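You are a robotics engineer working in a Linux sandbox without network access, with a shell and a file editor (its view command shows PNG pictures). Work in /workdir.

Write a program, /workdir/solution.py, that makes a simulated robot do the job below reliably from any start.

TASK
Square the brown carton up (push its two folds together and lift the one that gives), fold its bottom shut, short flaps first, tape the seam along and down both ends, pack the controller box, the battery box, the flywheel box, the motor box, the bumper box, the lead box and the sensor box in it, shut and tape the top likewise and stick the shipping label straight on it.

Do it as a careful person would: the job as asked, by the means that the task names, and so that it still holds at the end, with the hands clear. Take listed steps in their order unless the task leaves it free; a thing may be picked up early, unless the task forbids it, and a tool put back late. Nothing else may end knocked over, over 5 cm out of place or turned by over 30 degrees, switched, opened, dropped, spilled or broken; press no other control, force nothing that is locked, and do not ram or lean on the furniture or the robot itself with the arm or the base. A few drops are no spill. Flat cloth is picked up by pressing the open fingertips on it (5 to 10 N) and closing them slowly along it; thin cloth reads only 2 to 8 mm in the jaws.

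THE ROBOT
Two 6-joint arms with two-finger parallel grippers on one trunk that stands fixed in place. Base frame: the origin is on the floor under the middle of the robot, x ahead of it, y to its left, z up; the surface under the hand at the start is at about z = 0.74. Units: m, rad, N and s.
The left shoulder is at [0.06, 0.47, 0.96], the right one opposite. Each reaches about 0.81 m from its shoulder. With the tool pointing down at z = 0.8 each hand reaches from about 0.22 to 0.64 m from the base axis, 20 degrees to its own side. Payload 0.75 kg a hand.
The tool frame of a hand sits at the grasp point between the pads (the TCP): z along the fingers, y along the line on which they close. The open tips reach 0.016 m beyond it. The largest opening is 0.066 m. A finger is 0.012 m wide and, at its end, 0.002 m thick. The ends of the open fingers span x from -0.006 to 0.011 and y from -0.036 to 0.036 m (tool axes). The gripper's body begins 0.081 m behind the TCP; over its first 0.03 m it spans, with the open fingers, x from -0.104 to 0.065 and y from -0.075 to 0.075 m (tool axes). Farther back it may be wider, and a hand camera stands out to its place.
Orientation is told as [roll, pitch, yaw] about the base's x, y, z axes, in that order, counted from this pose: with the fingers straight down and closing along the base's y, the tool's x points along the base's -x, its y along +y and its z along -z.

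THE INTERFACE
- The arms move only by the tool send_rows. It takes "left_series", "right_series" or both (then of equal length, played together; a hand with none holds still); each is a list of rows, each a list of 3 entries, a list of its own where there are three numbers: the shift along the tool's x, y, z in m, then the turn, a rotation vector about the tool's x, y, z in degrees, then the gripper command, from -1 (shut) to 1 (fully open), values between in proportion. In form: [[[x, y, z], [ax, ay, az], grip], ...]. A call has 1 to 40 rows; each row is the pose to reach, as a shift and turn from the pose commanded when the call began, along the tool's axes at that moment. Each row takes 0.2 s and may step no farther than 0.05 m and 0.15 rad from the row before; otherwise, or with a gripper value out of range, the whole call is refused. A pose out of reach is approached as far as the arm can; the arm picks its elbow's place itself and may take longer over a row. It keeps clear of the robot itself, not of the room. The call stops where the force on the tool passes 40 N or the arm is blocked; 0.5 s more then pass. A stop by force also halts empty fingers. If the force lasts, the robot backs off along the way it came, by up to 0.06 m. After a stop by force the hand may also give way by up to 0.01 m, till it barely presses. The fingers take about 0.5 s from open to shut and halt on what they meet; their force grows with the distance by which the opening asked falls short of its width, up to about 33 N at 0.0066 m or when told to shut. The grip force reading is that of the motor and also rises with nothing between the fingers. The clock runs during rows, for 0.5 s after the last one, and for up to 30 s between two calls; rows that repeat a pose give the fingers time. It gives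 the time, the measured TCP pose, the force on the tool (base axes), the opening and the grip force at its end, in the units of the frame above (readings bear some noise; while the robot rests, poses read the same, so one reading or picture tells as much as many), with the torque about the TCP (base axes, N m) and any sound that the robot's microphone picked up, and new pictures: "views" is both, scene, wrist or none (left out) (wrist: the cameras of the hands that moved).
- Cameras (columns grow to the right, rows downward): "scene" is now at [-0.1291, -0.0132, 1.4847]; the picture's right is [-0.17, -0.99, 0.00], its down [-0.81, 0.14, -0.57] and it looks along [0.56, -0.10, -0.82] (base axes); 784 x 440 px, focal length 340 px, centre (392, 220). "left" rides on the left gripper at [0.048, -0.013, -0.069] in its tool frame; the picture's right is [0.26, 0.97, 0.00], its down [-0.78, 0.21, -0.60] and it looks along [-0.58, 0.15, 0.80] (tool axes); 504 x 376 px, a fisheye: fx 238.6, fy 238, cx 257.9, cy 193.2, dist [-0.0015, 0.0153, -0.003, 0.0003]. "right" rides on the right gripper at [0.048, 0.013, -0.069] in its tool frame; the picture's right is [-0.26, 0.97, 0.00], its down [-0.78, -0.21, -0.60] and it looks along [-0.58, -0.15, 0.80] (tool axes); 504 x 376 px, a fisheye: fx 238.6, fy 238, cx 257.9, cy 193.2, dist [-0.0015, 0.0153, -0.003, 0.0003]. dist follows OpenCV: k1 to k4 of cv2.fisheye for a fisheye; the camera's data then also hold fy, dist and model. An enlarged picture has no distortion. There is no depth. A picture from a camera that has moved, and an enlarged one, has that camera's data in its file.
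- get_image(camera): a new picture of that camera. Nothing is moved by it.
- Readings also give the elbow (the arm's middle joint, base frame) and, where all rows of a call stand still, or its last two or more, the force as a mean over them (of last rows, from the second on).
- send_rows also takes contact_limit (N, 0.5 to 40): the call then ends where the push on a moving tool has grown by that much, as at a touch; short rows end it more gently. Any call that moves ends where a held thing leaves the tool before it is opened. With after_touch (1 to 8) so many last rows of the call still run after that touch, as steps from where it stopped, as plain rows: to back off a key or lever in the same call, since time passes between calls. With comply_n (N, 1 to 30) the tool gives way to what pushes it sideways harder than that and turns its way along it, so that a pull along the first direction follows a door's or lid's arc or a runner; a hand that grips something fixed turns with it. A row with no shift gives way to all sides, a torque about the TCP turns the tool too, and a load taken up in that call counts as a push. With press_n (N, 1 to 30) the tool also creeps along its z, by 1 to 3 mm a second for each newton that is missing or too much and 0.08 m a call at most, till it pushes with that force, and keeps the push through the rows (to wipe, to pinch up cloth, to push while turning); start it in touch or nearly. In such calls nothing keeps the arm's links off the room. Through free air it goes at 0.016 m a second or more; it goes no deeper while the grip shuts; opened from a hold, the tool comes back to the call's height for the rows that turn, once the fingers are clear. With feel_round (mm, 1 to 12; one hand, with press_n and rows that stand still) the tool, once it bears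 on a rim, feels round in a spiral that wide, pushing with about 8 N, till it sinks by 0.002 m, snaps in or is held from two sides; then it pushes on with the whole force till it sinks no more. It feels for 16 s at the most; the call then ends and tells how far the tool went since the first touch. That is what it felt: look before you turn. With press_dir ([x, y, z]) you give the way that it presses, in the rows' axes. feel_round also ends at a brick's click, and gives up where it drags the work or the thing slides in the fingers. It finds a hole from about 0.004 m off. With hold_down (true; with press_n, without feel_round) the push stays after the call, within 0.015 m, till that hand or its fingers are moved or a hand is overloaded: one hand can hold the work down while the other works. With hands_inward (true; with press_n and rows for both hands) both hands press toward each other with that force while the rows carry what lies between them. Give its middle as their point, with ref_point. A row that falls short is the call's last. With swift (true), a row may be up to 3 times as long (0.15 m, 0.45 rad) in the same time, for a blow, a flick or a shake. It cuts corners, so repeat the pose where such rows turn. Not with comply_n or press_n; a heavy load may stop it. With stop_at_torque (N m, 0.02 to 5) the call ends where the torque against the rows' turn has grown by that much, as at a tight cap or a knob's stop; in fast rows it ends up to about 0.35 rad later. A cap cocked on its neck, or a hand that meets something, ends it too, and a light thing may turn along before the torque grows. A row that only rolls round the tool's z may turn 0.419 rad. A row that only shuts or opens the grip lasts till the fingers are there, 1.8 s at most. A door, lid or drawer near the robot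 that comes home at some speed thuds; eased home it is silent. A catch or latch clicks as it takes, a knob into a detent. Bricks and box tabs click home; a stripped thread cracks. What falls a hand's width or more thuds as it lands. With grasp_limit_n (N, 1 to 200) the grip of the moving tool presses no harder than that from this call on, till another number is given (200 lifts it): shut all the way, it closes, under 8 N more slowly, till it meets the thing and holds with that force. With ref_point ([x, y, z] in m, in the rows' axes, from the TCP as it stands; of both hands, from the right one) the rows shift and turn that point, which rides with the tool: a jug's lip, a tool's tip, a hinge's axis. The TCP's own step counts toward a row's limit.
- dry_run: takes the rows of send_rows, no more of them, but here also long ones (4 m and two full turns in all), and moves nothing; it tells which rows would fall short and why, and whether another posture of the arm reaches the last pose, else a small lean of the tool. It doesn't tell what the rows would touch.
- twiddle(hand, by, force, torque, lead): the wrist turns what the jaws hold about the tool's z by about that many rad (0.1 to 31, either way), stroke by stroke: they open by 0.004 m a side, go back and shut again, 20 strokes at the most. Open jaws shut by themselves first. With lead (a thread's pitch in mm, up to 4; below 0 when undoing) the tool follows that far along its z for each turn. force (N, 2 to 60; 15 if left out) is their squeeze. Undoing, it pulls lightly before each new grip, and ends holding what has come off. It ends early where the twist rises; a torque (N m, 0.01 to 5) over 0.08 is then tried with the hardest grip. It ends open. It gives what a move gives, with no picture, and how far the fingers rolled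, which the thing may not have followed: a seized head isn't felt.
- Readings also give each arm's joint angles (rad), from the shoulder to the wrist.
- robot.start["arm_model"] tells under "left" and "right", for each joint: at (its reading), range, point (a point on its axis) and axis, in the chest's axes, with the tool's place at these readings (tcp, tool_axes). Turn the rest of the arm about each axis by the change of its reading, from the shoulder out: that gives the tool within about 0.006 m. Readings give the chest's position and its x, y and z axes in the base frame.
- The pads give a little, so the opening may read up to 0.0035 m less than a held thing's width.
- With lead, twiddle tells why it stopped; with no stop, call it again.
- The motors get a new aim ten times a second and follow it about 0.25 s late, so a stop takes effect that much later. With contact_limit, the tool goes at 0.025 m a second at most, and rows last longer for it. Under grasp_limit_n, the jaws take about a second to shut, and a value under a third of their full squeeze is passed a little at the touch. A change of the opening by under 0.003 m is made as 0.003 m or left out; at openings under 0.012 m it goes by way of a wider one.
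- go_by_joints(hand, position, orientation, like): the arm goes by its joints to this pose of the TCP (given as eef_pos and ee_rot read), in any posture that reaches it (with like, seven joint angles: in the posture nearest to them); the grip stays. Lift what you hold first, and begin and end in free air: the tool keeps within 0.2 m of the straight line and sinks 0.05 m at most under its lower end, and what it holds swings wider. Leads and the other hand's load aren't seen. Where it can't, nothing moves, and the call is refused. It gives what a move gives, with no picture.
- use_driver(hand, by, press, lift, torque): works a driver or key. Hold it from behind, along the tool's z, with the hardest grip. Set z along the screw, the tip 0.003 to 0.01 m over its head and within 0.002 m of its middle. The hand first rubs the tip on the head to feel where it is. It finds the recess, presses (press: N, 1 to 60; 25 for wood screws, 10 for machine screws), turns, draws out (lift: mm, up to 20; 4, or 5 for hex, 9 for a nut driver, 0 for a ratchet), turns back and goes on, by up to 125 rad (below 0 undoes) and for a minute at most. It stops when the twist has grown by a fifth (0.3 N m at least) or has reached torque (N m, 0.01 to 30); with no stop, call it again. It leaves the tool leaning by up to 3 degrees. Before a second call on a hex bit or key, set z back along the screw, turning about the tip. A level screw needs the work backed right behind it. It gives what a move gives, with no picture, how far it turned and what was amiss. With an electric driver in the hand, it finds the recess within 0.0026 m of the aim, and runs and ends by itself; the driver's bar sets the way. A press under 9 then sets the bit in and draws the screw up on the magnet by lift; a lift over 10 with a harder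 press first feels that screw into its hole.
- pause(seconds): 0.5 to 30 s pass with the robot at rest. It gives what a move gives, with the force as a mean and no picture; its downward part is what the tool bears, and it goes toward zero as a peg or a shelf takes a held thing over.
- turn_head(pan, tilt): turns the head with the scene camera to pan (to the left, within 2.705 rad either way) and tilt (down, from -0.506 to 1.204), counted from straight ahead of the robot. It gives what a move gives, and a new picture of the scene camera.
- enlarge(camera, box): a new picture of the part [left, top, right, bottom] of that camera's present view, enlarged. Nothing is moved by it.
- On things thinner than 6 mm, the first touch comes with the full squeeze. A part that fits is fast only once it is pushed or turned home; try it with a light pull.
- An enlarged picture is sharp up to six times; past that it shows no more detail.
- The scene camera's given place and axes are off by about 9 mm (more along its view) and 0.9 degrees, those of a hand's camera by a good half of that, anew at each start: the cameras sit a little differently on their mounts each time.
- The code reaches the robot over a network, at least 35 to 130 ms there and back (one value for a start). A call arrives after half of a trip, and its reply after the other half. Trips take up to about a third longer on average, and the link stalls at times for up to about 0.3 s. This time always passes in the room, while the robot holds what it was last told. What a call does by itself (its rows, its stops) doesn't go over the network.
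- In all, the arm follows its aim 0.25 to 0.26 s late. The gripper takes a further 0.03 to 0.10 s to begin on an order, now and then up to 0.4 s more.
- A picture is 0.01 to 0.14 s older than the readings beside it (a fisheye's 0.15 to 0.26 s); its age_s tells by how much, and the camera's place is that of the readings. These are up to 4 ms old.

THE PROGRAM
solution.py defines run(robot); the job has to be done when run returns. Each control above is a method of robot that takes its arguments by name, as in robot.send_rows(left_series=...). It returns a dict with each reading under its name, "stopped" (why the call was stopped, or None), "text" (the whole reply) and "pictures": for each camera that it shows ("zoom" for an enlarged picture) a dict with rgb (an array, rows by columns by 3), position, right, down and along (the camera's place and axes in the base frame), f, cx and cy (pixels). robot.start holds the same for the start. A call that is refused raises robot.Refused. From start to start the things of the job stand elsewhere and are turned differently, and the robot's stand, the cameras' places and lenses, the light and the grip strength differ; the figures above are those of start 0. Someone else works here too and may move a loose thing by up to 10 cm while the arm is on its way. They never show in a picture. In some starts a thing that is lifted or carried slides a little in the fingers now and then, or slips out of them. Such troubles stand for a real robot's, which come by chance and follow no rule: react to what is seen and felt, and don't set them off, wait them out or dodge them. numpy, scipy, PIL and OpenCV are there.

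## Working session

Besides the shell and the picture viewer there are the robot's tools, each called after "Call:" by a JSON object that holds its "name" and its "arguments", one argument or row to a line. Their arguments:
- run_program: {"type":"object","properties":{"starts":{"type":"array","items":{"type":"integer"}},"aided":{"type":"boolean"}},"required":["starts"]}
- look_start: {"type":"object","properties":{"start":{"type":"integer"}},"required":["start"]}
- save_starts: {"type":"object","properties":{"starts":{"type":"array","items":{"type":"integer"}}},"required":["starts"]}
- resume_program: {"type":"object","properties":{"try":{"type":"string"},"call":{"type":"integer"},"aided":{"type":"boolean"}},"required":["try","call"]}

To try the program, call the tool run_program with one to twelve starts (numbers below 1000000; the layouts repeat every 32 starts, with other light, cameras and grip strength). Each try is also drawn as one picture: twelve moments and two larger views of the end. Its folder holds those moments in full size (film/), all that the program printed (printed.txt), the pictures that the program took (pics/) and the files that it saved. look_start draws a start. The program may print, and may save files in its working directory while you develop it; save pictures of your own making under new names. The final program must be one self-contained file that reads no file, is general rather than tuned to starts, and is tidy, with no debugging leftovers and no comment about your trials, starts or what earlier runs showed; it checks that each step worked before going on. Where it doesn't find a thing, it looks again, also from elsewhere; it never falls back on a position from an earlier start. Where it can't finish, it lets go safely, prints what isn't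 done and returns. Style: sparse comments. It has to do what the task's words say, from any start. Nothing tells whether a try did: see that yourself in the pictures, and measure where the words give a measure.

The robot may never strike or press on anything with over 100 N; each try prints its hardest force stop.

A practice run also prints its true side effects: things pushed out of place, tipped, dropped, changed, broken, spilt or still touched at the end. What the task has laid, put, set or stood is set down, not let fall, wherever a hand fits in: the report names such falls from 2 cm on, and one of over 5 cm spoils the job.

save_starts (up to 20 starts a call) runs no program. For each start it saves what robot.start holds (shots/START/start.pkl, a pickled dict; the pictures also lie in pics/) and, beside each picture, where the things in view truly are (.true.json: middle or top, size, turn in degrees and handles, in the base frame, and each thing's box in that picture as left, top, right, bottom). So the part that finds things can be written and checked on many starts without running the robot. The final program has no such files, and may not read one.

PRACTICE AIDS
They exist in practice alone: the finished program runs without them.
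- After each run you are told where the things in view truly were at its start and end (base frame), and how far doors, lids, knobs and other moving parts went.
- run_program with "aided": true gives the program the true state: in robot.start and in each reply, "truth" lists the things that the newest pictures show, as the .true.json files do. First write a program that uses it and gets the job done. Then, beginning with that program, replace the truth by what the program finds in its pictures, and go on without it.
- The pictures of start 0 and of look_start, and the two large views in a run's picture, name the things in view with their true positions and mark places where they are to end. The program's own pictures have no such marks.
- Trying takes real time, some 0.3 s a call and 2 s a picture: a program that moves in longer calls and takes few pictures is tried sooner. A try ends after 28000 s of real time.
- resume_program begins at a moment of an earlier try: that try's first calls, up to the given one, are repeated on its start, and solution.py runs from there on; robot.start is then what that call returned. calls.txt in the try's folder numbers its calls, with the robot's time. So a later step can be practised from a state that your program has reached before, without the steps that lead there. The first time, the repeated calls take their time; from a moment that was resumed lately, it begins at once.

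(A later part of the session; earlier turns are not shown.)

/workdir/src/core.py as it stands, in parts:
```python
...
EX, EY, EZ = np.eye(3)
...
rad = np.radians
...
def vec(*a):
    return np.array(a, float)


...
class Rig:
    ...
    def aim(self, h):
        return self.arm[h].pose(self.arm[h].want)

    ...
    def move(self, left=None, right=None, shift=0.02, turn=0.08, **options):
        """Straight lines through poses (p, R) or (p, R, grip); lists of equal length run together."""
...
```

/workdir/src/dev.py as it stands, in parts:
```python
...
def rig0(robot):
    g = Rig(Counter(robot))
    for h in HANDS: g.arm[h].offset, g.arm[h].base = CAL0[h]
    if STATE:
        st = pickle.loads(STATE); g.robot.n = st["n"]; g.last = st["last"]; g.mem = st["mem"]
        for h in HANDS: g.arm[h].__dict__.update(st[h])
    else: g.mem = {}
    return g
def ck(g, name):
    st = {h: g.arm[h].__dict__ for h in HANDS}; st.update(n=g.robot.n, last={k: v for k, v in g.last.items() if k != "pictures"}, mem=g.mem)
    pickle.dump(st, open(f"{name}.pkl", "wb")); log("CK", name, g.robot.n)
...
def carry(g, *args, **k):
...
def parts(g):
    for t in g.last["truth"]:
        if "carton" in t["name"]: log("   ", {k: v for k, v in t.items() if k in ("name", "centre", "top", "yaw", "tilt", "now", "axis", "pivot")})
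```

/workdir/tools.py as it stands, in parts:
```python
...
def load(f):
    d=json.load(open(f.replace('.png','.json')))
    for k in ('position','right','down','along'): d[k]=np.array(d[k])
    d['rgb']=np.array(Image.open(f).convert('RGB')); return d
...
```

```bash
cd /workdir; ls; cat src/core.py
```

```text
an1.py
an2.py
an3.py
an4.py
an5.py
exp
fake.py
mk.sh
mont.py
pics
runs
shots
show.sh
solution.py
src
start0
tools.py
import numpy as np
import cv2
from scipy.ndimage import gaussian_filter, map_coordinates
from scipy.optimize import least_squares
from scipy.spatial.transform import Rotation

HANDS = ("left", "right")
SIDE = {"left": -1.0, "right": 1.0}
TABLE = 0.74
TIP = 0.016
DOWN = np.diag([-1.0, 1.0, -1.0])
EX, EY, EZ = np.eye(3)
LIMITS = np.array([[-3.054, 3.054], [-1.815, 1.2217], [0.035, 3.106],
                   [-3.054, 3.054], [-1.832, 2.199], [-3.054, 3.054]])
rad = np.radians


class Failed(Exception):
    pass


def vec(*a):
    return np.array(a, float)


def norm(v):
    return float(np.linalg.norm(v))


def unit(v):
    return np.asarray(v, float) / norm(v)


def wrap(a, period=2 * np.pi):
    return (a + period / 2) % period - period / 2


def expm(v):
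    return cv2.Rodrigues(np.array(v, float))[0]


def logm(R):
    return Rotation.from_matrix(R).as_rotvec()


def rot_y(a):
    c, s = np.cos(a), np.sin(a)
    return np.array([[c, 0, s], [0, 1, 0], [-s, 0, c]])


def rot_z(a):
    c, s = np.cos(a), np.sin(a)
    return np.array([[c, -s, 0], [s, c, 0], [0, 0, 1]])


def frame(z, x=None, y=None):
    """Axes with the given z and, as nearly as can be, the given x or y."""
    z = unit(z)
    x = np.cross(y, z) if x is None else np.asarray(x, float)
    x = unit(x - z * (x @ z))
    return np.column_stack([x, np.cross(z, x), z])


def blend(a, b, t):
    return a[0] + (b[0] - a[0]) * t, a[1] @ expm(logm(a[1].T @ b[1]) * t)


# ---------------------------------------------------------------- kinematics

def shoulder(h):
    return vec(0.06, -0.47 * SIDE[h], 0.96)


def fk(h, q):
    """TCP, tool axes, elbow and wrist centre at the joint angles q."""
    s = SIDE[h]
    A = rot_z(s * q[0])
    elbow = shoulder(h) + A @ rot_y(q[1]) @ vec(0.06, 0, 0.3)
    B = A @ rot_y(q[1] + q[2])
    wrist = elbow + 0.3 * B[:, 2]
    R = B @ rot_z(s * q[3]) @ rot_y(q[4]) @ rot_z(s * q[5])
    return wrist + 0.1997 * R[:, 2], R, elbow, wrist


def ik(h, p, R):
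    s = SIDE[h]
    d = p - 0.1997 * R[:, 2] - shoulder(h)
    upper, fore, crank = np.hypot(0.06, 0.3), 0.3, np.arctan(0.2)
    c = (d @ d - upper ** 2 - fore ** 2) / (2 * upper * fore)
    if abs(c) > 1:
        return []
    bend, heading = np.arccos(c), np.arctan2(d[1], d[0])
    lean = (np.arctan2(np.hypot(d[0], d[1]), d[2]) - crank
            - np.arctan2(fore * np.sin(bend), upper + fore * np.cos(bend)))
    M = (rot_z(heading) @ rot_y(lean + bend + crank)).T @ R
    a, b, g = np.arctan2(M[1, 2], M[0, 2]), np.arccos(np.clip(M[2, 2], -1, 1)), np.arctan2(M[2, 1], -M[2, 0])
    arm = (s * heading, lean, bend + crank)
    return [vec(*arm, s * a, b, s * g), vec(*arm, wrap(s * a + np.pi), -b, wrap(s * g + np.pi))]


def margin(q):
    return float(np.min(np.minimum(q - LIMITS[:, 0], LIMITS[:, 1] - q)))


def jacobian(h, q):
    p, R, elbow, wrist = fk(h, q)
    s = SIDE[h]
    pitch = rot_z(s * q[0]) @ EY
    fore = unit(wrist - elbow)
    axes = [s * EZ, pitch, pitch, s * fore, expm(fore * s * q[3]) @ pitch, s * R[:, 2]]
    points = [shoulder(h), shoulder(h), elbow, wrist, wrist, wrist]
    return np.array([np.r_[np.cross(a, p - o), a] for a, o in zip(axes, points)]).T


def shoulder_load(h, q):
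    p, R, elbow, wrist = fk(h, q)
    out = rot_z(SIDE[h] * q[0]) @ EX
    reach = [(x - shoulder(h)) @ out for x in (elbow, wrist, wrist + 0.08 * R[:, 2])]
    return 9.81 * (0.93 * reach[0] + 0.45 * reach[1] + 0.8 * reach[2])


class Arm:
    """One arm: its calibration, and the model of its friction that turns wanted angles into commands."""

    def __init__(self, name, q):
        self.name = name
        self.offset = np.zeros(6)
        self.base = np.zeros(3)
        self.mount = np.zeros(6)
        self.want = q.copy()
        self.sent = q.copy()
        self.way = np.zeros(6)
        self.trim = np.zeros(6)
        self.grip = 1.0

    def pose(self, q):
        p, R = fk(self.name, q + self.offset)[:2]
        return p + self.base, R

    def solutions(self, pose):
        return [q - self.offset for q in ik(self.name, pose[0] - self.base, pose[1])]

    def solve(self, pose, near):
        found = self.solutions(pose)
        if not found:
            return None
        found = [near + wrap(q - near) for q in found]
        return min(found, key=lambda q: np.abs(q - near).sum())

    def command(self, q):
        self.way = np.clip(self.way + (q - self.want) / 0.004, -1, 1)
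        self.want = q.copy()
        load = shoulder_load(self.name, q)
        friction = vec(0.0035, 0.004 + 0.002 * abs(load), 0.009, 0.007, 0.0045, 0.005)
        sag = vec(0, 0.0033 * load, 0.004, 0, 0.001, 0)
        return np.clip(q + friction * self.way - sag + self.trim, LIMITS[:, 0] + 0.004, LIMITS[:, 1] - 0.004)


class Rig:
    """Moves the arms in true (calibrated) coordinates."""

    def __init__(self, robot):
        self.robot = robot
        self.last = robot.start
        self.arm = {h: Arm(h, self.joints(h)) for h in HANDS}

    def joints(self, h):
        return np.array(self.last[h + "_joint angles"], float)[[0, 1, 3, 4, 5, 6]]

    def pose(self, h):
        return self.arm[h].pose(self.joints(h))

    def aim(self, h):
        return self.arm[h].pose(self.arm[h].want)

    def width(self, h):
        return self.last[h + "_grip_width"]

    def force(self, h):
        return np.array(self.last[h + "_force"], float)

    def play(self, tracks, **options):
        """Sends rows; tracks gives for each hand a list of (joint angles, grip). False if the robot stopped."""
        rows = {h: [] for h in tracks}
        before = {h: self.arm[h].sent for h in tracks}
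        for step in zip(*tracks.values()):
            after = {h: self.arm[h].command(q) for h, (q, _) in zip(tracks, step)}
            parts = max(self.steps(h, before[h], after[h], 0.045, 0.135, 1) for h in tracks)
            for h, (q, grip) in zip(tracks, step):
                rows[h] += [(before[h] + (after[h] - before[h]) * k / parts, grip) for k in range(1, parts + 1)]
            before = after
        for i in range(0, len(next(iter(rows.values()))), 40):
            series = {}
            for h in tracks:
                p0, R0 = fk(h, self.arm[h].sent)[:2]
                series[h + "_series"] = []
                for q, grip in rows[h][i:i + 40]:
                    p, R = fk(h, q)[:2]
                    series[h + "_series"].append([(R0.T @ (p - p0)).tolist(),
                                                  np.degrees(logm(R0.T @ R)).tolist(), float(grip)])
                    self.arm[h].sent, self.arm[h].grip = q, grip
            self.last = self.robot.send_rows(**series, **options)
            if self.last["stopped"]:
                for h in tracks:
                    arm = self.arm[h]
                    arm.want, arm.way, arm.trim = self.joints(h), np.zeros(6), np.zeros(6)
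                    arm.sent = arm.want.copy()
                return False
        return True

    @staticmethod
    def steps(h, qa, qb, shift, turn, samples=12):
        poses = [fk(h, qa + (qb - qa) * k / samples) for k in range(samples + 1)]
        worst = max(max(norm(a[0] - b[0]) / shift, norm(logm(a[1].T @ b[1])) / turn) for a, b in zip(poses, poses[1:]))
        return max(1, int(np.ceil(samples * worst)))

    def swing(self, shift=0.035, turn=0.11, **goals):
        """Straight in the joints to these angles."""
        n = max(self.steps(h, self.arm[h].want, q, shift, turn) for h, q in goals.items()) + 2
        ease = [t - np.sin(2 * np.pi * t) / (4 * np.pi) for t in np.arange(1, n + 1) / n]
        return self.play({h: [(self.arm[h].want + (q - self.arm[h].want) * t, self.arm[h].grip) for t in ease]
                          for h, q in goals.items()})

    def move(self, left=None, right=None, shift=0.02, turn=0.08, **options):
        """Straight lines through poses (p, R) or (p, R, grip); lists of equal length run together."""
        paths = {h: w if isinstance(w, list) else [w] for h, w in zip(HANDS, (left, right)) if w is not None}
        at = {h: self.aim(h) for h in paths}
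        state = {h: (self.arm[h].want, self.arm[h].grip) for h in paths}
        tracks = {h: [] for h in paths}
        for leg in zip(*paths.values()):
            n = max(max(norm(to[0] - at[h][0]) / shift, norm(logm(at[h][1].T @ to[1])) / turn) for h, to in zip(paths, leg))
            n = max(1, int(np.ceil(n)))
            for h, to in zip(paths, leg):
                q, grip = state[h]
                goal = to[2] if len(to) > 2 else grip
                for k in range(1, n + 1):
                    q = self.arm[h].solve(blend(at[h], to, k / n), q)
                    if q is None or margin(q) < 0:
                        raise Failed(f"the {h} hand cannot reach {np.round(to[0], 3)}")
                    tracks[h].append((q, grip + (goal - grip) * k / n))
                at[h], state[h] = to[:2], (q, goal)
        return self.play(tracks, **options)

    def hold(self, rows=1, **grips):
        return self.play({h: [(self.arm[h].want, g)] * rows for h, g in grips.items()})

    def settle(self, *hands, within=0.0012, tries=4):
        """In free air: trims the command until the readings are where they should be."""
        for _ in range(tries):
            off = [h for h in hands if norm(self.pose(h)[0] - self.aim(h)[0]) > within
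                   or norm(logm(self.pose(h)[1].T @ self.aim(h)[1])) > 0.012]
            if not off:
                return
            for h in off:
                arm = self.arm[h]
                error = arm.want - self.joints(h)
                back = (error * arm.way < 0) & (np.abs(error) > 0.002)
                arm.trim = np.clip(arm.trim + np.where(back, 0.0, error), -0.08, 0.08)
                arm.way = np.where(back, arm.way + np.sign(error) * 1.2, arm.way)
            self.hold(**{h: self.arm[h].grip for h in off})


# ---------------------------------------------------------------- cameras

def project(pic, P):
    d = np.asarray(P, float) - pic["position"]
    x, y, z = d @ pic["right"], d @ pic["down"], d @ pic["along"]
    if pic.get("model") == "fisheye":
        r = np.hypot(x, y) + 1e-12
        t, k = np.arctan2(r, z), pic["dist"]
        t = t * (1 + k[0] * t ** 2 + k[1] * t ** 4 + k[2] * t ** 6 + k[3] * t ** 8)
        return np.stack([pic["cx"] + pic["f"] * t * x / r, pic["cy"] + pic["fy"] * t * y / r], -1)
    return np.stack([pic["cx"] + pic["f"] * x / z, pic["cy"] + pic["f"] * y / z], -1)
```

```bash
cd /workdir; cat src/dev.py; cat mk.sh show.sh; cat exp/e15.py; cat exp/e13.py; cat exp/e14.py; cat fake.py
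```

```text
# ---- dev helpers
import json, pickle
np.set_printoptions(precision=3, suppress=True, linewidth=170)
def log(*a):
    with open("log.txt", "a") as f: print(*a, file=f)
CAL0 = {"left": (rad([0.6,0.7,-0.6,-3.4,-0.9,-1.4]), vec(-0.009,-0.005,0)), "right": (rad([0.5,-0.1,0.2,-0.7,-0.7,-2.6]), vec(0,-0.001,0.002))}
STATE = None
class Counter:
    def __init__(self, robot, n=0): self.r, self.n, self.start, self.Refused = robot, n, robot.start, robot.Refused
    def __getattr__(self, name):
        f = getattr(self.r, name)
        def call(**k):
            self.n += 1
            return f(**k)
        return call
def rig0(robot):
    g = Rig(Counter(robot))
    for h in HANDS: g.arm[h].offset, g.arm[h].base = CAL0[h]
    if STATE:
        st = pickle.loads(STATE); g.robot.n = st["n"]; g.last = st["last"]; g.mem = st["mem"]
        for h in HANDS: g.arm[h].__dict__.update(st[h])
    else: g.mem = {}
    return g
def ck(g, name):
    st = {h: g.arm[h].__dict__ for h in HANDS}; st.update(n=g.robot.n, last={k: v for k, v in g.last.items() if k != "pictures"}, mem=g.mem)
    pickle.dump(st, open(f"{name}.pkl", "wb")); log("CK", name, g.robot.n)
def rep(g, tag, *hands):
    for h in hands or HANDS:
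        p, R = g.pose(h); a = g.aim(h)
        log(f"{tag} t={g.last['t']:.0f} {h[0]} p{p} e{((p-a[0])*1000).round(0)} r{np.degrees(logm(R@a[1].T)).round(0)} F{g.force(h)} w{g.width(h)*1000:.1f}", g.last["stopped"] or "")
def tr(r, key="carton"):
    out = []
    for t in r.get("truth", []):
        if key in t["name"]:
            n = t["name"].replace("brown carton ", "").replace(" flap", "").replace("bottom", "b").replace("top", "t")
            if "now" in t: out.append(f"{n}={t['now']:.0f}")
            elif "inside" not in n: out.append(f"{n}:{t.get('top', t.get('centre'))} y{t.get('yaw')} t{t.get('tilt')}")
    log("   T", "; ".join(sorted(out)))
def snap(g, P=(0.4, -0.05, 0.85), w=150, key="carton"):
    if not hasattr(g, "sc"): g.sc = g.robot.get_image(camera="scene")["pictures"]["scene"]
    u = project(g.sc, np.array(P)); hh = int(w * 0.56)
    x = int(np.clip(u[0], w, 784 - w)); y = int(np.clip(u[1], hh, 440 - hh))
    r = g.robot.enlarge(camera="scene", box=[x - w, y - hh, x + w, y + hh]); tr(r, key); return r
def goto(g, **poses):
    Q = {}
    for h, pose in poses.items():
        S = [q for q in g.arm[h].solutions(pose) if margin(q) > 0.01]
        if not S: raise Failed(f"no ik {h} {pose[0]} {g.arm[h].solutions(pose)}")
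        Q[h] = min(S, key=lambda q: np.abs(q - g.arm[h].want).sum())
    return g.swing(**Q)
def tipat(p, R, *grip): return (p - TIP * R[:, 2], R, *grip)
def plan(g, h, poses):
    best = (-9, None); A = g.arm[h]
    for q in A.solutions(poses[0]):
        Q = [q]
        for p in poses[1:]:
            q = A.solve(p, Q[-1])
            if q is None: return -9, None
            Q.append(q)
        m = min(margin(q) for q in Q)
        if m > best[0]: best = (m, Q)
    return best
PHI = rad(36)
GT = frame(vec(np.sin(PHI), 0, -np.cos(PHI)), x=-EX)
GP = vec(0.04, 0, -0.012) - 0.010 * GT[:, 2]
ROLLER = vec(0.229, -0.037, 0)
def gunpose(roller, t, psi):
    ug = -(t * np.cos(psi) + EZ * np.sin(psi)); wg = np.cross(EZ, t)
    G = np.column_stack([ug, np.cross(wg, ug), wg])
    return roller + G @ (GP - ROLLER), G @ GT
def heard(g):
    s = g.last["text"]
    for line in s.split("\n"):
        if any(k in line.lower() for k in ("sound", "heard", "micro")): log("   HEARD", line[:200])
def cam(g, h, box=None):
    return g.robot.enlarge(camera=h, box=box) if box else g.robot.get_image(camera=h)
HALF = vec(0.124, 0.089, 0.0505)
def carry_paths(g, a, b, turn, axis, off, line, pitch, lift, squeeze=0.009, n=18):
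    """a, b: (centre, K); axis: world unit vector at the start pointing from the left hand to the right; off, line: world at the start"""
    half = abs(a[1].T @ axis) @ HALF
    rest = logm(b[1] @ (expm(axis * turn) @ a[1]).T)
    out = {}
    for h in HANDS:
        best = (-9,)
        for flip in (1, -1):
            def at(t, gap, up=0.0):
                s = np.clip((t - 0.12) / 0.76, 0, 1)
                Q = expm(rest * s) @ expm(axis * turn * s)
                c = a[0] + (b[0] - a[0]) * s + EZ * (lift * min(1, t / 0.2, (1 - t) / 0.2) + up)
                y = Q @ line; inward = -SIDE[h] * (Q @ axis)
                side = Q @ np.cross(axis, line)
                k = pitch[0] + (pitch[1] - pitch[0]) * s
                z = inward * np.cos(k) - side * np.sin(k)
                return tipat(c + Q @ off - inward * (half + gap), frame(z, y=flip * y))
            P = [at(0, 0.035, 0.06), at(0, 0.03), at(0, 0.005)] + [at(t, -squeeze) for t in np.linspace(0, 1, n)] + [at(1, 0.02), at(1, 0.035, 0.06)]
            m, Q = plan(g, h, P)
            if Q is None: continue
            low = min(min((p + R @ vec(x, y, -0.09))[2] for x, y in ((-0.115, 0), (0.065, 0), (0, 0.075), (0, -0.075))) for p, R in P) - TABLE
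            score = min(m, 0.3) + 3 * min(low, 0.07) + 0.2 * min(np.abs(np.array(Q)[:, 4]).min(), 0.4)
            log(h, flip, round(m, 2), round(low, 3), np.abs(np.array(Q)[:, 4]).min().round(2))
            if score > best[0]: best = (score, P, Q)
        if len(best) < 2: raise Failed("no carry " + h)
        out[h] = best
    return out
def carry(g, *args, **k):
    o = carry_paths(g, *args, **k); P = {h: o[h][1] for h in HANDS}
    g.hold(left=1, right=1)
    g.swing(**{h: o[h][2][0] for h in HANDS})
    g.move(**{h: P[h][1:3] for h in HANDS}); rep(g, "near")
    g.move(**{h: P[h][3] for h in HANDS}, shift=0.004); rep(g, "grip"); snap(g)
    g.move(**{h: P[h][4:12] for h in HANDS}, shift=0.015); rep(g, "mid"); snap(g)
    g.move(**{h: P[h][12:-2] for h in HANDS}, shift=0.012); rep(g, "end"); snap(g)
    g.move(**{h: P[h][-2:] for h in HANDS}, shift=0.008); snap(g)
def parts(g):
    for t in g.last["truth"]:
        if "carton" in t["name"]: log("   ", {k: v for k, v in t.items() if k in ("name", "centre", "top", "yaw", "tilt", "now", "axis", "pivot")})
#!/bin/bash
cd /workdir; cat src/core.py src/dev.py "$@" > solution.py
if [ -n "$RESUME" ]; then python3 -c "
import pickle;b=open('$RESUME','rb').read();open('solution.py','a').write('\nSTATE = %r\n'%b);print('resume at call',pickle.loads(b)['n'])"; fi
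python3 fake.py
#!/bin/bash
# show.sh [cols w] : montage of the zooms of the last run + log
cd /workdir; R=${RUN:-$(ls -dt runs/* | head -1)}; echo $R; cat $R/log.txt 2>/dev/null | cut -c1-220 | tail -${N:-60}; python3 mont.py pics/m.png ${1:-3} ${2:-520} $(ls $R/pics/*.png | grep -v '/000_' | grep -v scene | tail -${M:-12})
def dirs(deg): return vec(np.cos(rad(deg)), np.sin(rad(deg)), 0)
def run(robot):
    g = rig0(robot); robot = g.robot
    p, R = g.aim("right"); g.move(right=(p + 0.08 * EZ + vec(0, -0.04, 0), R))
    u = dirs(-97); v = np.cross(EZ, u)
    K0 = np.column_stack([u, -EZ, v]); c0 = vec(0.403, -0.082, 0.829)
    def standing(deg): return np.column_stack([dirs(deg), np.cross(-EZ, dirs(deg)), -EZ])
    c1 = vec(0.35, -0.10, 0.8765)
    carry(g, (c0, K0), (c1, standing(-122)), rad(-90), u, 0.03 * EZ, v, (rad(5), rad(-15)), 0.06)
    parts(g); ck(g, "stood")
    c2 = vec(0.38, -0.13, 0.8765)
    carry(g, (c1, standing(-122)), (c2, standing(-158)), 0, dirs(-32), 0.0 * EZ, dirs(58), (rad(30), rad(25)), 0.015)
    parts(g); ck(g, "yawed")
def T(g, n): return [t for t in g.last["truth"] if t["name"] == "brown carton " + n][0]
def run(robot):
    g = rig0(robot); robot = g.robot
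    g.last = robot.turn_head(pan=0, tilt=0.85)
    a = rad(-94.4); u = vec(np.cos(a), np.sin(a), 0); v = vec(-u[1], u[0], 0)
    o = vec(0.402, -0.029, TABLE) - 0.12 * u
    def tool(h, lean): return frame(-EZ * np.cos(rad(lean)) - SIDE[h] * u * np.sin(rad(lean)), x=-u)
    L, R = tool("left", 27), tool("right", -10)
    g.hold(left=-1, right=-1)
    goto(g, left=tipat(o - 0.014 * u + 0.05 * EZ, L), right=tipat(o + 0.428 * u + 0.05 * EZ, R))
    g.move(left=tipat(o - 0.014 * u + 0.007 * EZ, L), right=tipat(o + 0.428 * u + 0.007 * EZ, R), shift=0.01); g.settle(*HANDS)
    def go(d, tl):
        e = u * np.cos(rad(tl)) + EZ * np.sin(rad(tl))
        return g.move(left=tipat(o + (d * 0.5 - 0.004) * u, L), right=tipat(o + (0.42 - d * 0.5) * e + 0.002 * EZ, R), shift=0.004)
    tip = lambda h: g.pose(h)[0] + TIP * g.pose(h)[1][:, 2]
    go(-0.012, 0); go(0.008, 0); go(0.012, 3)
    for d in np.arange(0.018, 0.07, 0.006):
        go(d, 3); al = T(g, "left wall")["now"]
        if al > 6: break
    def poses(al, squeeze, down):
        A = o + u * np.interp(al, [10, 90], [0.012, 0.13]); e = u * np.cos(rad(al)) + EZ * np.sin(rad(al))
        C = A + 0.244 * u + 0.17 * e + 0.008 * EZ
        lp = A + 0.003 * EZ + u * (squeeze / 2 - 0.006)
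        R = tool("right", np.interp(al, [30, 90, 115, 150], [-10, -27, -27, -10]))
        rp = C + R @ vec(-0.011, 0, 0.014) - squeeze / 2 * u - down * unit(e + EZ)
        return tipat(lp, tool("left", np.interp(al, [35, 90], [27, 50]))), tipat(rp, R)
    for als in ([25, 30, 40, 50], [60, 70], [80, 90]):
        P = [poses(al, np.interp(al, [25, 60], [0.016, 0.008]), np.interp(al, [70, 90], [0, 0.006])) for al in als]
        g.move(left=[p[0] for p in P], right=[p[1] for p in P], shift=0.008); rep(g, f"a{als[-1]}"); snap(g)
    g.move(right=poses(97, 0.004, 0.012)[1], shift=0.005); rep(g, "pre"); snap(g)
    lp, lR = g.aim("left")
    g.move(left=(lp - 0.03 * u + 0.002 * EZ, lR), shift=0.005); g.move(left=[(lp - 0.05 * u + 0.04 * EZ, lR), (lp - 0.16 * u + 0.16 * EZ, lR)]); rep(g, "leftoff", "right"); snap(g)
    ck(g, "a90")
    for als in ([100, 110, 120], [130, 140], [150, 160, 168]):
        g.move(right=[poses(al, 0, np.interp(al, [130, 160], [0.012, 0.004]))[1] for al in als], shift=0.008); rep(g, f"a{als[-1]}", "right"); snap(g)
    g.move(right=[poses(al, 0, 0.0)[1] for al in range(160, 79, -10)], shift=0.01); rep(g, "back", "right"); snap(g)
    p, R = g.aim("right"); g.move(right=(p + 0.05 * u + 0.05 * EZ, R)); snap(g)
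    g.last = robot.pause(seconds=20); tr(g.last)
    ck(g, "square")
def run(robot):
    g = rig0(robot); robot = g.robot
    a = rad(-94.4); u = vec(np.cos(a), np.sin(a), 0); v = vec(-u[1], u[0], 0)
    o = vec(0.402, -0.029, TABLE) - 0.12 * u
    def tool(h, lean): return frame(-EZ * np.cos(rad(lean)) - SIDE[h] * u * np.sin(rad(lean)), x=-u)
    lp, lR = g.aim("left"); g.move(left=(lp + 0.12 * EZ - 0.05 * u, lR))
    def pose(al, down, back):
        A = o + u * (0.13 + back); e = u * np.cos(rad(al)) + EZ * np.sin(rad(al))
        C = A + 0.244 * u + 0.17 * e + 0.008 * EZ
        R = tool("right", np.interp(al, [90, 110, 140, 160], [-27, -42, -42, -25]))
        return tipat(C + R @ vec(-0.011, 0, 0.014) - down * EZ, R)
    def rel(top):
        out = []
        for al in range(top, 59, -10):
            g.move(right=pose(al, 0.004 if al > 90 else 0, 0.0), shift=0.01); out.append((al, [t["now"] for t in g.last["truth"] if t["name"].endswith("right wall")][0]))
        log(out)
    snap(g); g.last = robot.pause(seconds=20); tr(g.last); rel(90)
    g.move(right=[pose(al, np.interp(al, [80, 100], [0, 0.012]), 0) for al in range(70, 121, 10)], shift=0.008); tr(g.last)
    g.last = robot.pause(seconds=10); tr(g.last); rel(110); snap(g)
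# offline check of solution.py: perfect tracking, no physics
import pickle, sys, copy, os, traceback, json, glob
import numpy as np
os.makedirs('/tmp/fake',exist_ok=True); os.chdir('/tmp/fake')
if os.path.exists('log.txt'): os.remove('log.txt')
S={}; exec(open('/workdir/solution.py').read(),S)
class R:
    class Refused(Exception): pass
    def __init__(s,n):
        s.start=pickle.load(open(f'/workdir/shots/{n}/start.pkl','rb'))
        d=json.load(open(f'/workdir/shots/{n}/pics/000_scene.true.json')); s.start['truth']=d if isinstance(d,list) else d['things']
        s.now=copy.copy(s.start); s.now['stopped']=None; s.now['text']=''; s.n=0
        if S.get('STATE'): s.now=pickle.loads(S['STATE'])['last']
    def send_rows(s,**k):
        s.now=copy.copy(s.now); s.n+=1
        for h in ('left','right'):
            if h+'_series' not in k: continue
            J=np.array(s.now[h+'_joint angles'],float); q=J[[0,1,3,4,5,6]]; p0,R0=S['fk'](h,q)[:2]; A=S['Arm'](h,q)
            for sh,tu,g in k[h+'_series']:
                q2=A.solve((p0+R0@np.array(sh),R0@S['expm'](np.radians(tu))),q)
                if q2 is None or S['margin'](q2)<-1e-3: print('FAKE: out of reach',h,s.n)
                else: q=q2
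            J[[0,1,3,4,5,6]]=q; s.now[h+'_joint angles']=J.tolist(); s.now[h+'_grip_width']=0.033*(g+1); n=len(k[h+'_series'])
        s.now['t']+=0.2*n+0.6
        return s.now
    def __getattr__(s,name):
        def f(**k):
            r=copy.copy(s.now); r['pictures']=dict(s.start['pictures']); r['pictures']['zoom']=r['pictures']['scene']; return r
        return f
r=R(int(sys.argv[1]) if len(sys.argv)>1 else 0)
try: S['run'](r); print('fake ok',r.n,'calls',round(r.now['t']),'s')
except Exception: print('\n'.join(traceback.format_exc().split('\n')[-9:]))
```

View /workdir/start0/pics/000_scene.png

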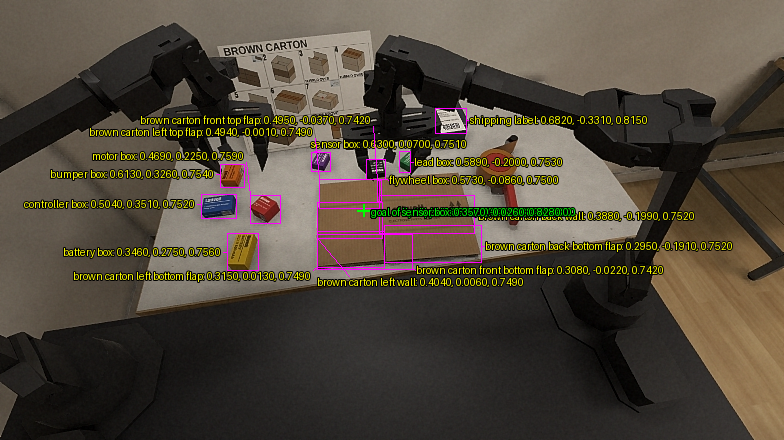

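```bash
cd /workdir; sed -i 's/c1 = vec(0.35, -0.10, 0.8765)/c1 = vec(0.36, -0.07, 0.8765)/' exp/e15.py; RESUME=runs/020_start0/square.pkl ./mk.sh exp/e15.py; grep -E "^(left|right) " /tmp/fake/log.txt; ls runs; cat runs/020_start0/log.txt | tail -20
```

```text
resume at call 50
Traceback (most recent call last):
  File "/workdir/fake.py", line 31, in <module>
    try: S['run'](r); print('fake ok',r.n,'calls',round(r.now['t']),'s')
         ~~~~~~~~^^^
  File "<string>", line 402, in run
  File "<string>", line 380, in carry
  File "<string>", line 376, in carry_paths
Failed: no carry right

left 1 0.2 0.062 1.26
left -1 0.2 0.014 1.26
right 1 0.0 0.014 1.36
right -1 0.0 0.062 1.36
left 1 0.7 0.122 0.34
left -1 -0.61 0.077 0.34
002_start0
003_start0
004_start0
005_start0
006_start0
006_start3
006_start7
007_start0
008_start0
009_start0
010_start0
011_start0
012_start0
013_start0
014_start0
015_start0
016_start0
017_start0
018_start0
019_start0
020_start0
021_start0
a120 t=37 r p[ 0.393 -0.204  0.909] e[ 5.  4. 14.] r[ 1. -3. -0.] F[-0.1  1.3 11.1] w0.0 
   T back b=0; back t=0; back wall=63; brown carton:[0.395, -0.155, 0.742] y-94.0 t0; right b=-0; right t=-0; right wall=117
a130 t=39 r p[ 0.392 -0.185  0.888] e[3. 3. 7.] r[ 0. -2. -0.] F[-2.9 -2.8  2.5] w0.0 
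   T back b=0; back t=0; back wall=50; brown carton:[0.393, -0.17, 0.742] y-94.0 t0; right b=-0; right t=-0; right wall=130
a140 t=40 r p[ 0.397 -0.171  0.879] e[ 6. -0. 17.] r[ 0. -2. -1.] F[-6.1 -9.  13.6] w0.0 
   T back b=0; back t=0; back wall=45; brown carton:[0.396, -0.166, 0.742] y-94.0 t0; right b=-0; right t=-0; right wall=135
a150 t=41 r p[ 0.399 -0.156  0.861] e[ 8.  4. 24.] r[ 2. -3. -1.] F[0.6 0.1 1.9] w0.0 
   T back wall=45; brown carton:[0.402, -0.129, 0.742] y-94.0 t0; front b=0; front t=0; right b=-0; right t=-0; right wall=135
a160 t=43 r p[ 0.4   -0.151  0.826] e[ 8.  1. 17.] r[ 1. -2. -1.] F[1.4 0.4 8.4] w0.0 
   T back wall=45; brown carton:[0.405, -0.089, 0.742] y-95.0 t0; front b=0; front t=0; right b=-0; right t=-0; right wall=135
a168 t=44 r p[ 0.408 -0.142  0.822] e[15.  3. 36.] r[ 2. -3. -1.] F[ -7.6 -12.6  27.8] w0.0 
   T back wall=45; brown carton:[0.411, -0.075, 0.742] y-97.0 t0; front b=0; front t=0; right b=-0; right t=-0; right wall=135
   T back b=0; back t=0; back wall=71; brown carton:[0.403, -0.082, 0.742] y-97.0 t0; right b=-0; right t=-0; right wall=109
   T back b=0; back t=0; back wall=89; brown carton:[0.403, -0.082, 0.742] y-97.0 t0; right b=-0; right t=-0; right wall=91
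   T back t=0; back wall=90; brown carton:[0.403, -0.082, 0.742] y-97.0 t0; right b=-0; right t=-0; right wall=90
   T brown carton:[0.403, -0.082, 0.742] y-97.0 t0; left b=-0; left wall=90; right b=-0; right t=-0; right wall=90
   T brown carton:[0.403, -0.082, 0.742] y-97.0 t0; left b=-0; left wall=90; right b=-0; right t=-0; right wall=90
   T brown carton:[0.403, -0.082, 0.742] y-97.0 t0; left b=-0; left wall=90; right b=-0; right t=-0; right wall=90
   T brown carton:[0.403, -0.082, 0.742] y-97.0 t0; left b=-0; left wall=90; right b=-0; right t=-0; right wall=90
CK square 50
```

```bash
cd /workdir; python3 - <<'E'
import json
d=json.load(open('shots/0/pics/000_scene.true.json'))
d=d if isinstance(d,list) else d['things']
for t in d: print(t)
E
```

```text
{'name': 'controller box', 'centre': [0.504, 0.351, 0.752], 'size': [0.078, 0.052, 0.024], 'yaw': -90.0, 'tilt': 0, 'foot_top_z': [0.74, 0.764], 'box': [201, 194, 236, 218]}
{'name': 'brown carton inside', 'top': [0.357, -0.026, 0.828], 'size': [0.228, 0.158], 'yaw': -94.0}
{'name': 'battery box', 'centre': [0.346, 0.275, 0.756], 'size': [0.088, 0.042, 0.032], 'yaw': 169.0, 'tilt': 0, 'foot_top_z': [0.74, 0.772], 'box': [227, 233, 258, 270]}
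{'name': 'flywheel box', 'centre': [0.573, -0.086, 0.75], 'size': [0.056, 0.056, 0.02], 'yaw': 89.0, 'tilt': 0, 'foot_top_z': [0.74, 0.76], 'box': [366, 159, 385, 179]}
{'name': 'motor box', 'centre': [0.469, 0.225, 0.759], 'size': [0.05, 0.05, 0.038], 'yaw': -131.0, 'tilt': 0, 'foot_top_z': [0.74, 0.778], 'box': [250, 195, 280, 223]}
{'name': 'bumper box', 'centre': [0.613, 0.326, 0.754], 'size': [0.064, 0.044, 0.028], 'yaw': -10.0, 'tilt': 0, 'foot_top_z': [0.74, 0.768], 'box': [220, 164, 244, 187]}
{'name': 'lead box', 'centre': [0.589, -0.2, 0.753], 'size': [0.07, 0.04, 0.026], 'yaw': 131.0, 'tilt': 0, 'foot_top_z': [0.74, 0.766], 'box': [399, 151, 410, 172]}
{'name': 'sensor box', 'centre': [0.63, 0.07, 0.751], 'size': [0.052, 0.038, 0.022], 'yaw': 156.0, 'tilt': 0, 'foot_top_z': [0.74, 0.762], 'box': [311, 152, 330, 171]}
{'name': 'shipping label', 'centre': [0.682, -0.331, 0.815], 'size': [0.076, 0.114, 0.0], 'yaw': -88.0, 'tilt': 0, 'foot_top_z': [0.814, 0.816], 'box': [435, 108, 466, 133]}
{'name': 'brown carton front bottom flap', 'centre': [0.308, -0.022, 0.742], 'handles': [[0.276, 0.02, 0.742]], 'moves': 'turns', 'axis': [0.08, 1.0, 0.0], 'pivot': [0.351, -0.025, 0.742], 'now': 0.0, 'shut_open': [90.0, 0.0], 'box': [317, 234, 412, 269]}
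{'name': 'brown carton back bottom flap', 'centre': [0.295, -0.191, 0.752], 'handles': [[0.257, -0.228, 0.752]], 'moves': 'turns', 'axis': [-0.08, -1.0, 0.0], 'pivot': [0.338, -0.195, 0.752], 'now': 0.0, 'shut_open': [90.0, 0.0], 'box': [384, 225, 481, 262]}
{'name': 'brown carton left bottom flap', 'centre': [0.315, 0.013, 0.749], 'handles': [[0.278, -0.012, 0.75]], 'moves': 'turns', 'axis': [-0.08, -1.0, 0.03], 'pivot': [0.358, 0.009, 0.749], 'now': 0.0, 'shut_open': [90.0, 0.0], 'box': [317, 231, 384, 267]}
{'name': 'brown carton back wall', 'centre': [0.388, -0.199, 0.752], 'moves': 'turns', 'axis': [-1.0, 0.08, 0.0], 'pivot': [0.379, -0.318, 0.75], 'now': 178.0, 'shut_open': [90.0, 0.0], 'box': [379, 195, 474, 233]}
{'name': 'brown carton left wall', 'centre': [0.404, 0.006, 0.749], 'moves': 'turns', 'axis': [-1.0, 0.08, 0.0], 'pivot': [0.398, -0.079, 0.75], 'now': 2.0, 'shut_open': [90.0, 0.0], 'box': [317, 202, 382, 238]}
{'name': 'brown carton left top flap', 'centre': [0.494, -0.001, 0.749], 'handles': [[0.529, -0.004, 0.749]], 'moves': 'turns', 'axis': [0.08, 1.0, -0.03], 'pivot': [0.451, 0.002, 0.749], 'now': 0.0, 'shut_open': [90.0, 0.0], 'box': [319, 179, 379, 208]}
{'name': 'brown carton front top flap', 'centre': [0.495, -0.037, 0.742], 'handles': [[0.53, -0.039, 0.742]], 'moves': 'turns', 'axis': [-0.08, -1.0, 0.0], 'pivot': [0.452, -0.033, 0.742], 'now': 0.0, 'shut_open': [90.0, 0.0], 'box': [377, 180, 381, 201]}
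```

```bash
cd /workdir; sed -i 's/(rad(30), rad(25)), 0.015/(rad(44), rad(30)), 0.015/; s/(rad(5), rad(-15))/(rad(5), rad(-17))/' exp/e15.py; RESUME=runs/020_start0/square.pkl ./mk.sh exp/e15.py; grep -E "^(left|right) " /tmp/fake/log.txt
```

```text
resume at call 50
Traceback (most recent call last):
  File "/workdir/fake.py", line 31, in <module>
    try: S['run'](r); print('fake ok',r.n,'calls',round(r.now['t']),'s')
         ~~~~~~~~^^^
  File "<string>", line 402, in run
  File "<string>", line 380, in carry
  File "<string>", line 376, in carry_paths
Failed: no carry right

left 1 0.22 0.061 1.26
left -1 0.22 0.014 1.26
right 1 0.01 0.014 1.36
right -1 0.01 0.062 1.36
left 1 0.72 0.133 0.13
left -1 -0.92 0.09 0.13
```

```bash
cd /workdir; cat > exp/e15.py <<'E'
def dirs(deg): return vec(np.cos(rad(deg)), np.sin(rad(deg)), 0)
def run(robot):
    g = rig0(robot); robot = g.robot
    p, R = g.aim("right"); g.move(right=(p + 0.08 * EZ + vec(0, -0.04, 0), R))
    u = dirs(-97); v = np.cross(EZ, u)
    K0 = np.column_stack([u, -EZ, v]); c0 = vec(0.403, -0.082, 0.829)
    def standing(deg): return np.column_stack([dirs(deg), np.cross(-EZ, dirs(deg)), -EZ])
    c1 = vec(0.35, -0.10, 0.8765)
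    carry(g, (c0, K0), (c1, standing(-122)), rad(-90), u, 0.035 * EZ, EZ, (rad(25), rad(38)), 0.06)
    parts(g); ck(g, "stood")
    c2 = vec(0.38, -0.13, 0.8765)
    carry(g, (c1, standing(-122)), (c2, standing(-158)), 0, dirs(-32), 0.0 * EZ, dirs(58), (rad(40), rad(30)), 0.015)
    parts(g); ck(g, "yawed")
E
RESUME=runs/020_start0/square.pkl ./mk.sh exp/e15.py; grep -E "^(left|right) " /tmp/fake/log.txt
```

```text
resume at call 50
fake ok 17 calls 166 s
left 1 0.16 0.049 0.79
left -1 0.16 0.049 0.82
right 1 0.23 0.049 0.28
right -1 0.24 0.049 0.26
left 1 0.71 0.133 0.15
left -1 -0.92 0.09 0.15
right 1 0.18 0.09 1.35
right -1 0.18 0.133 1.35
```

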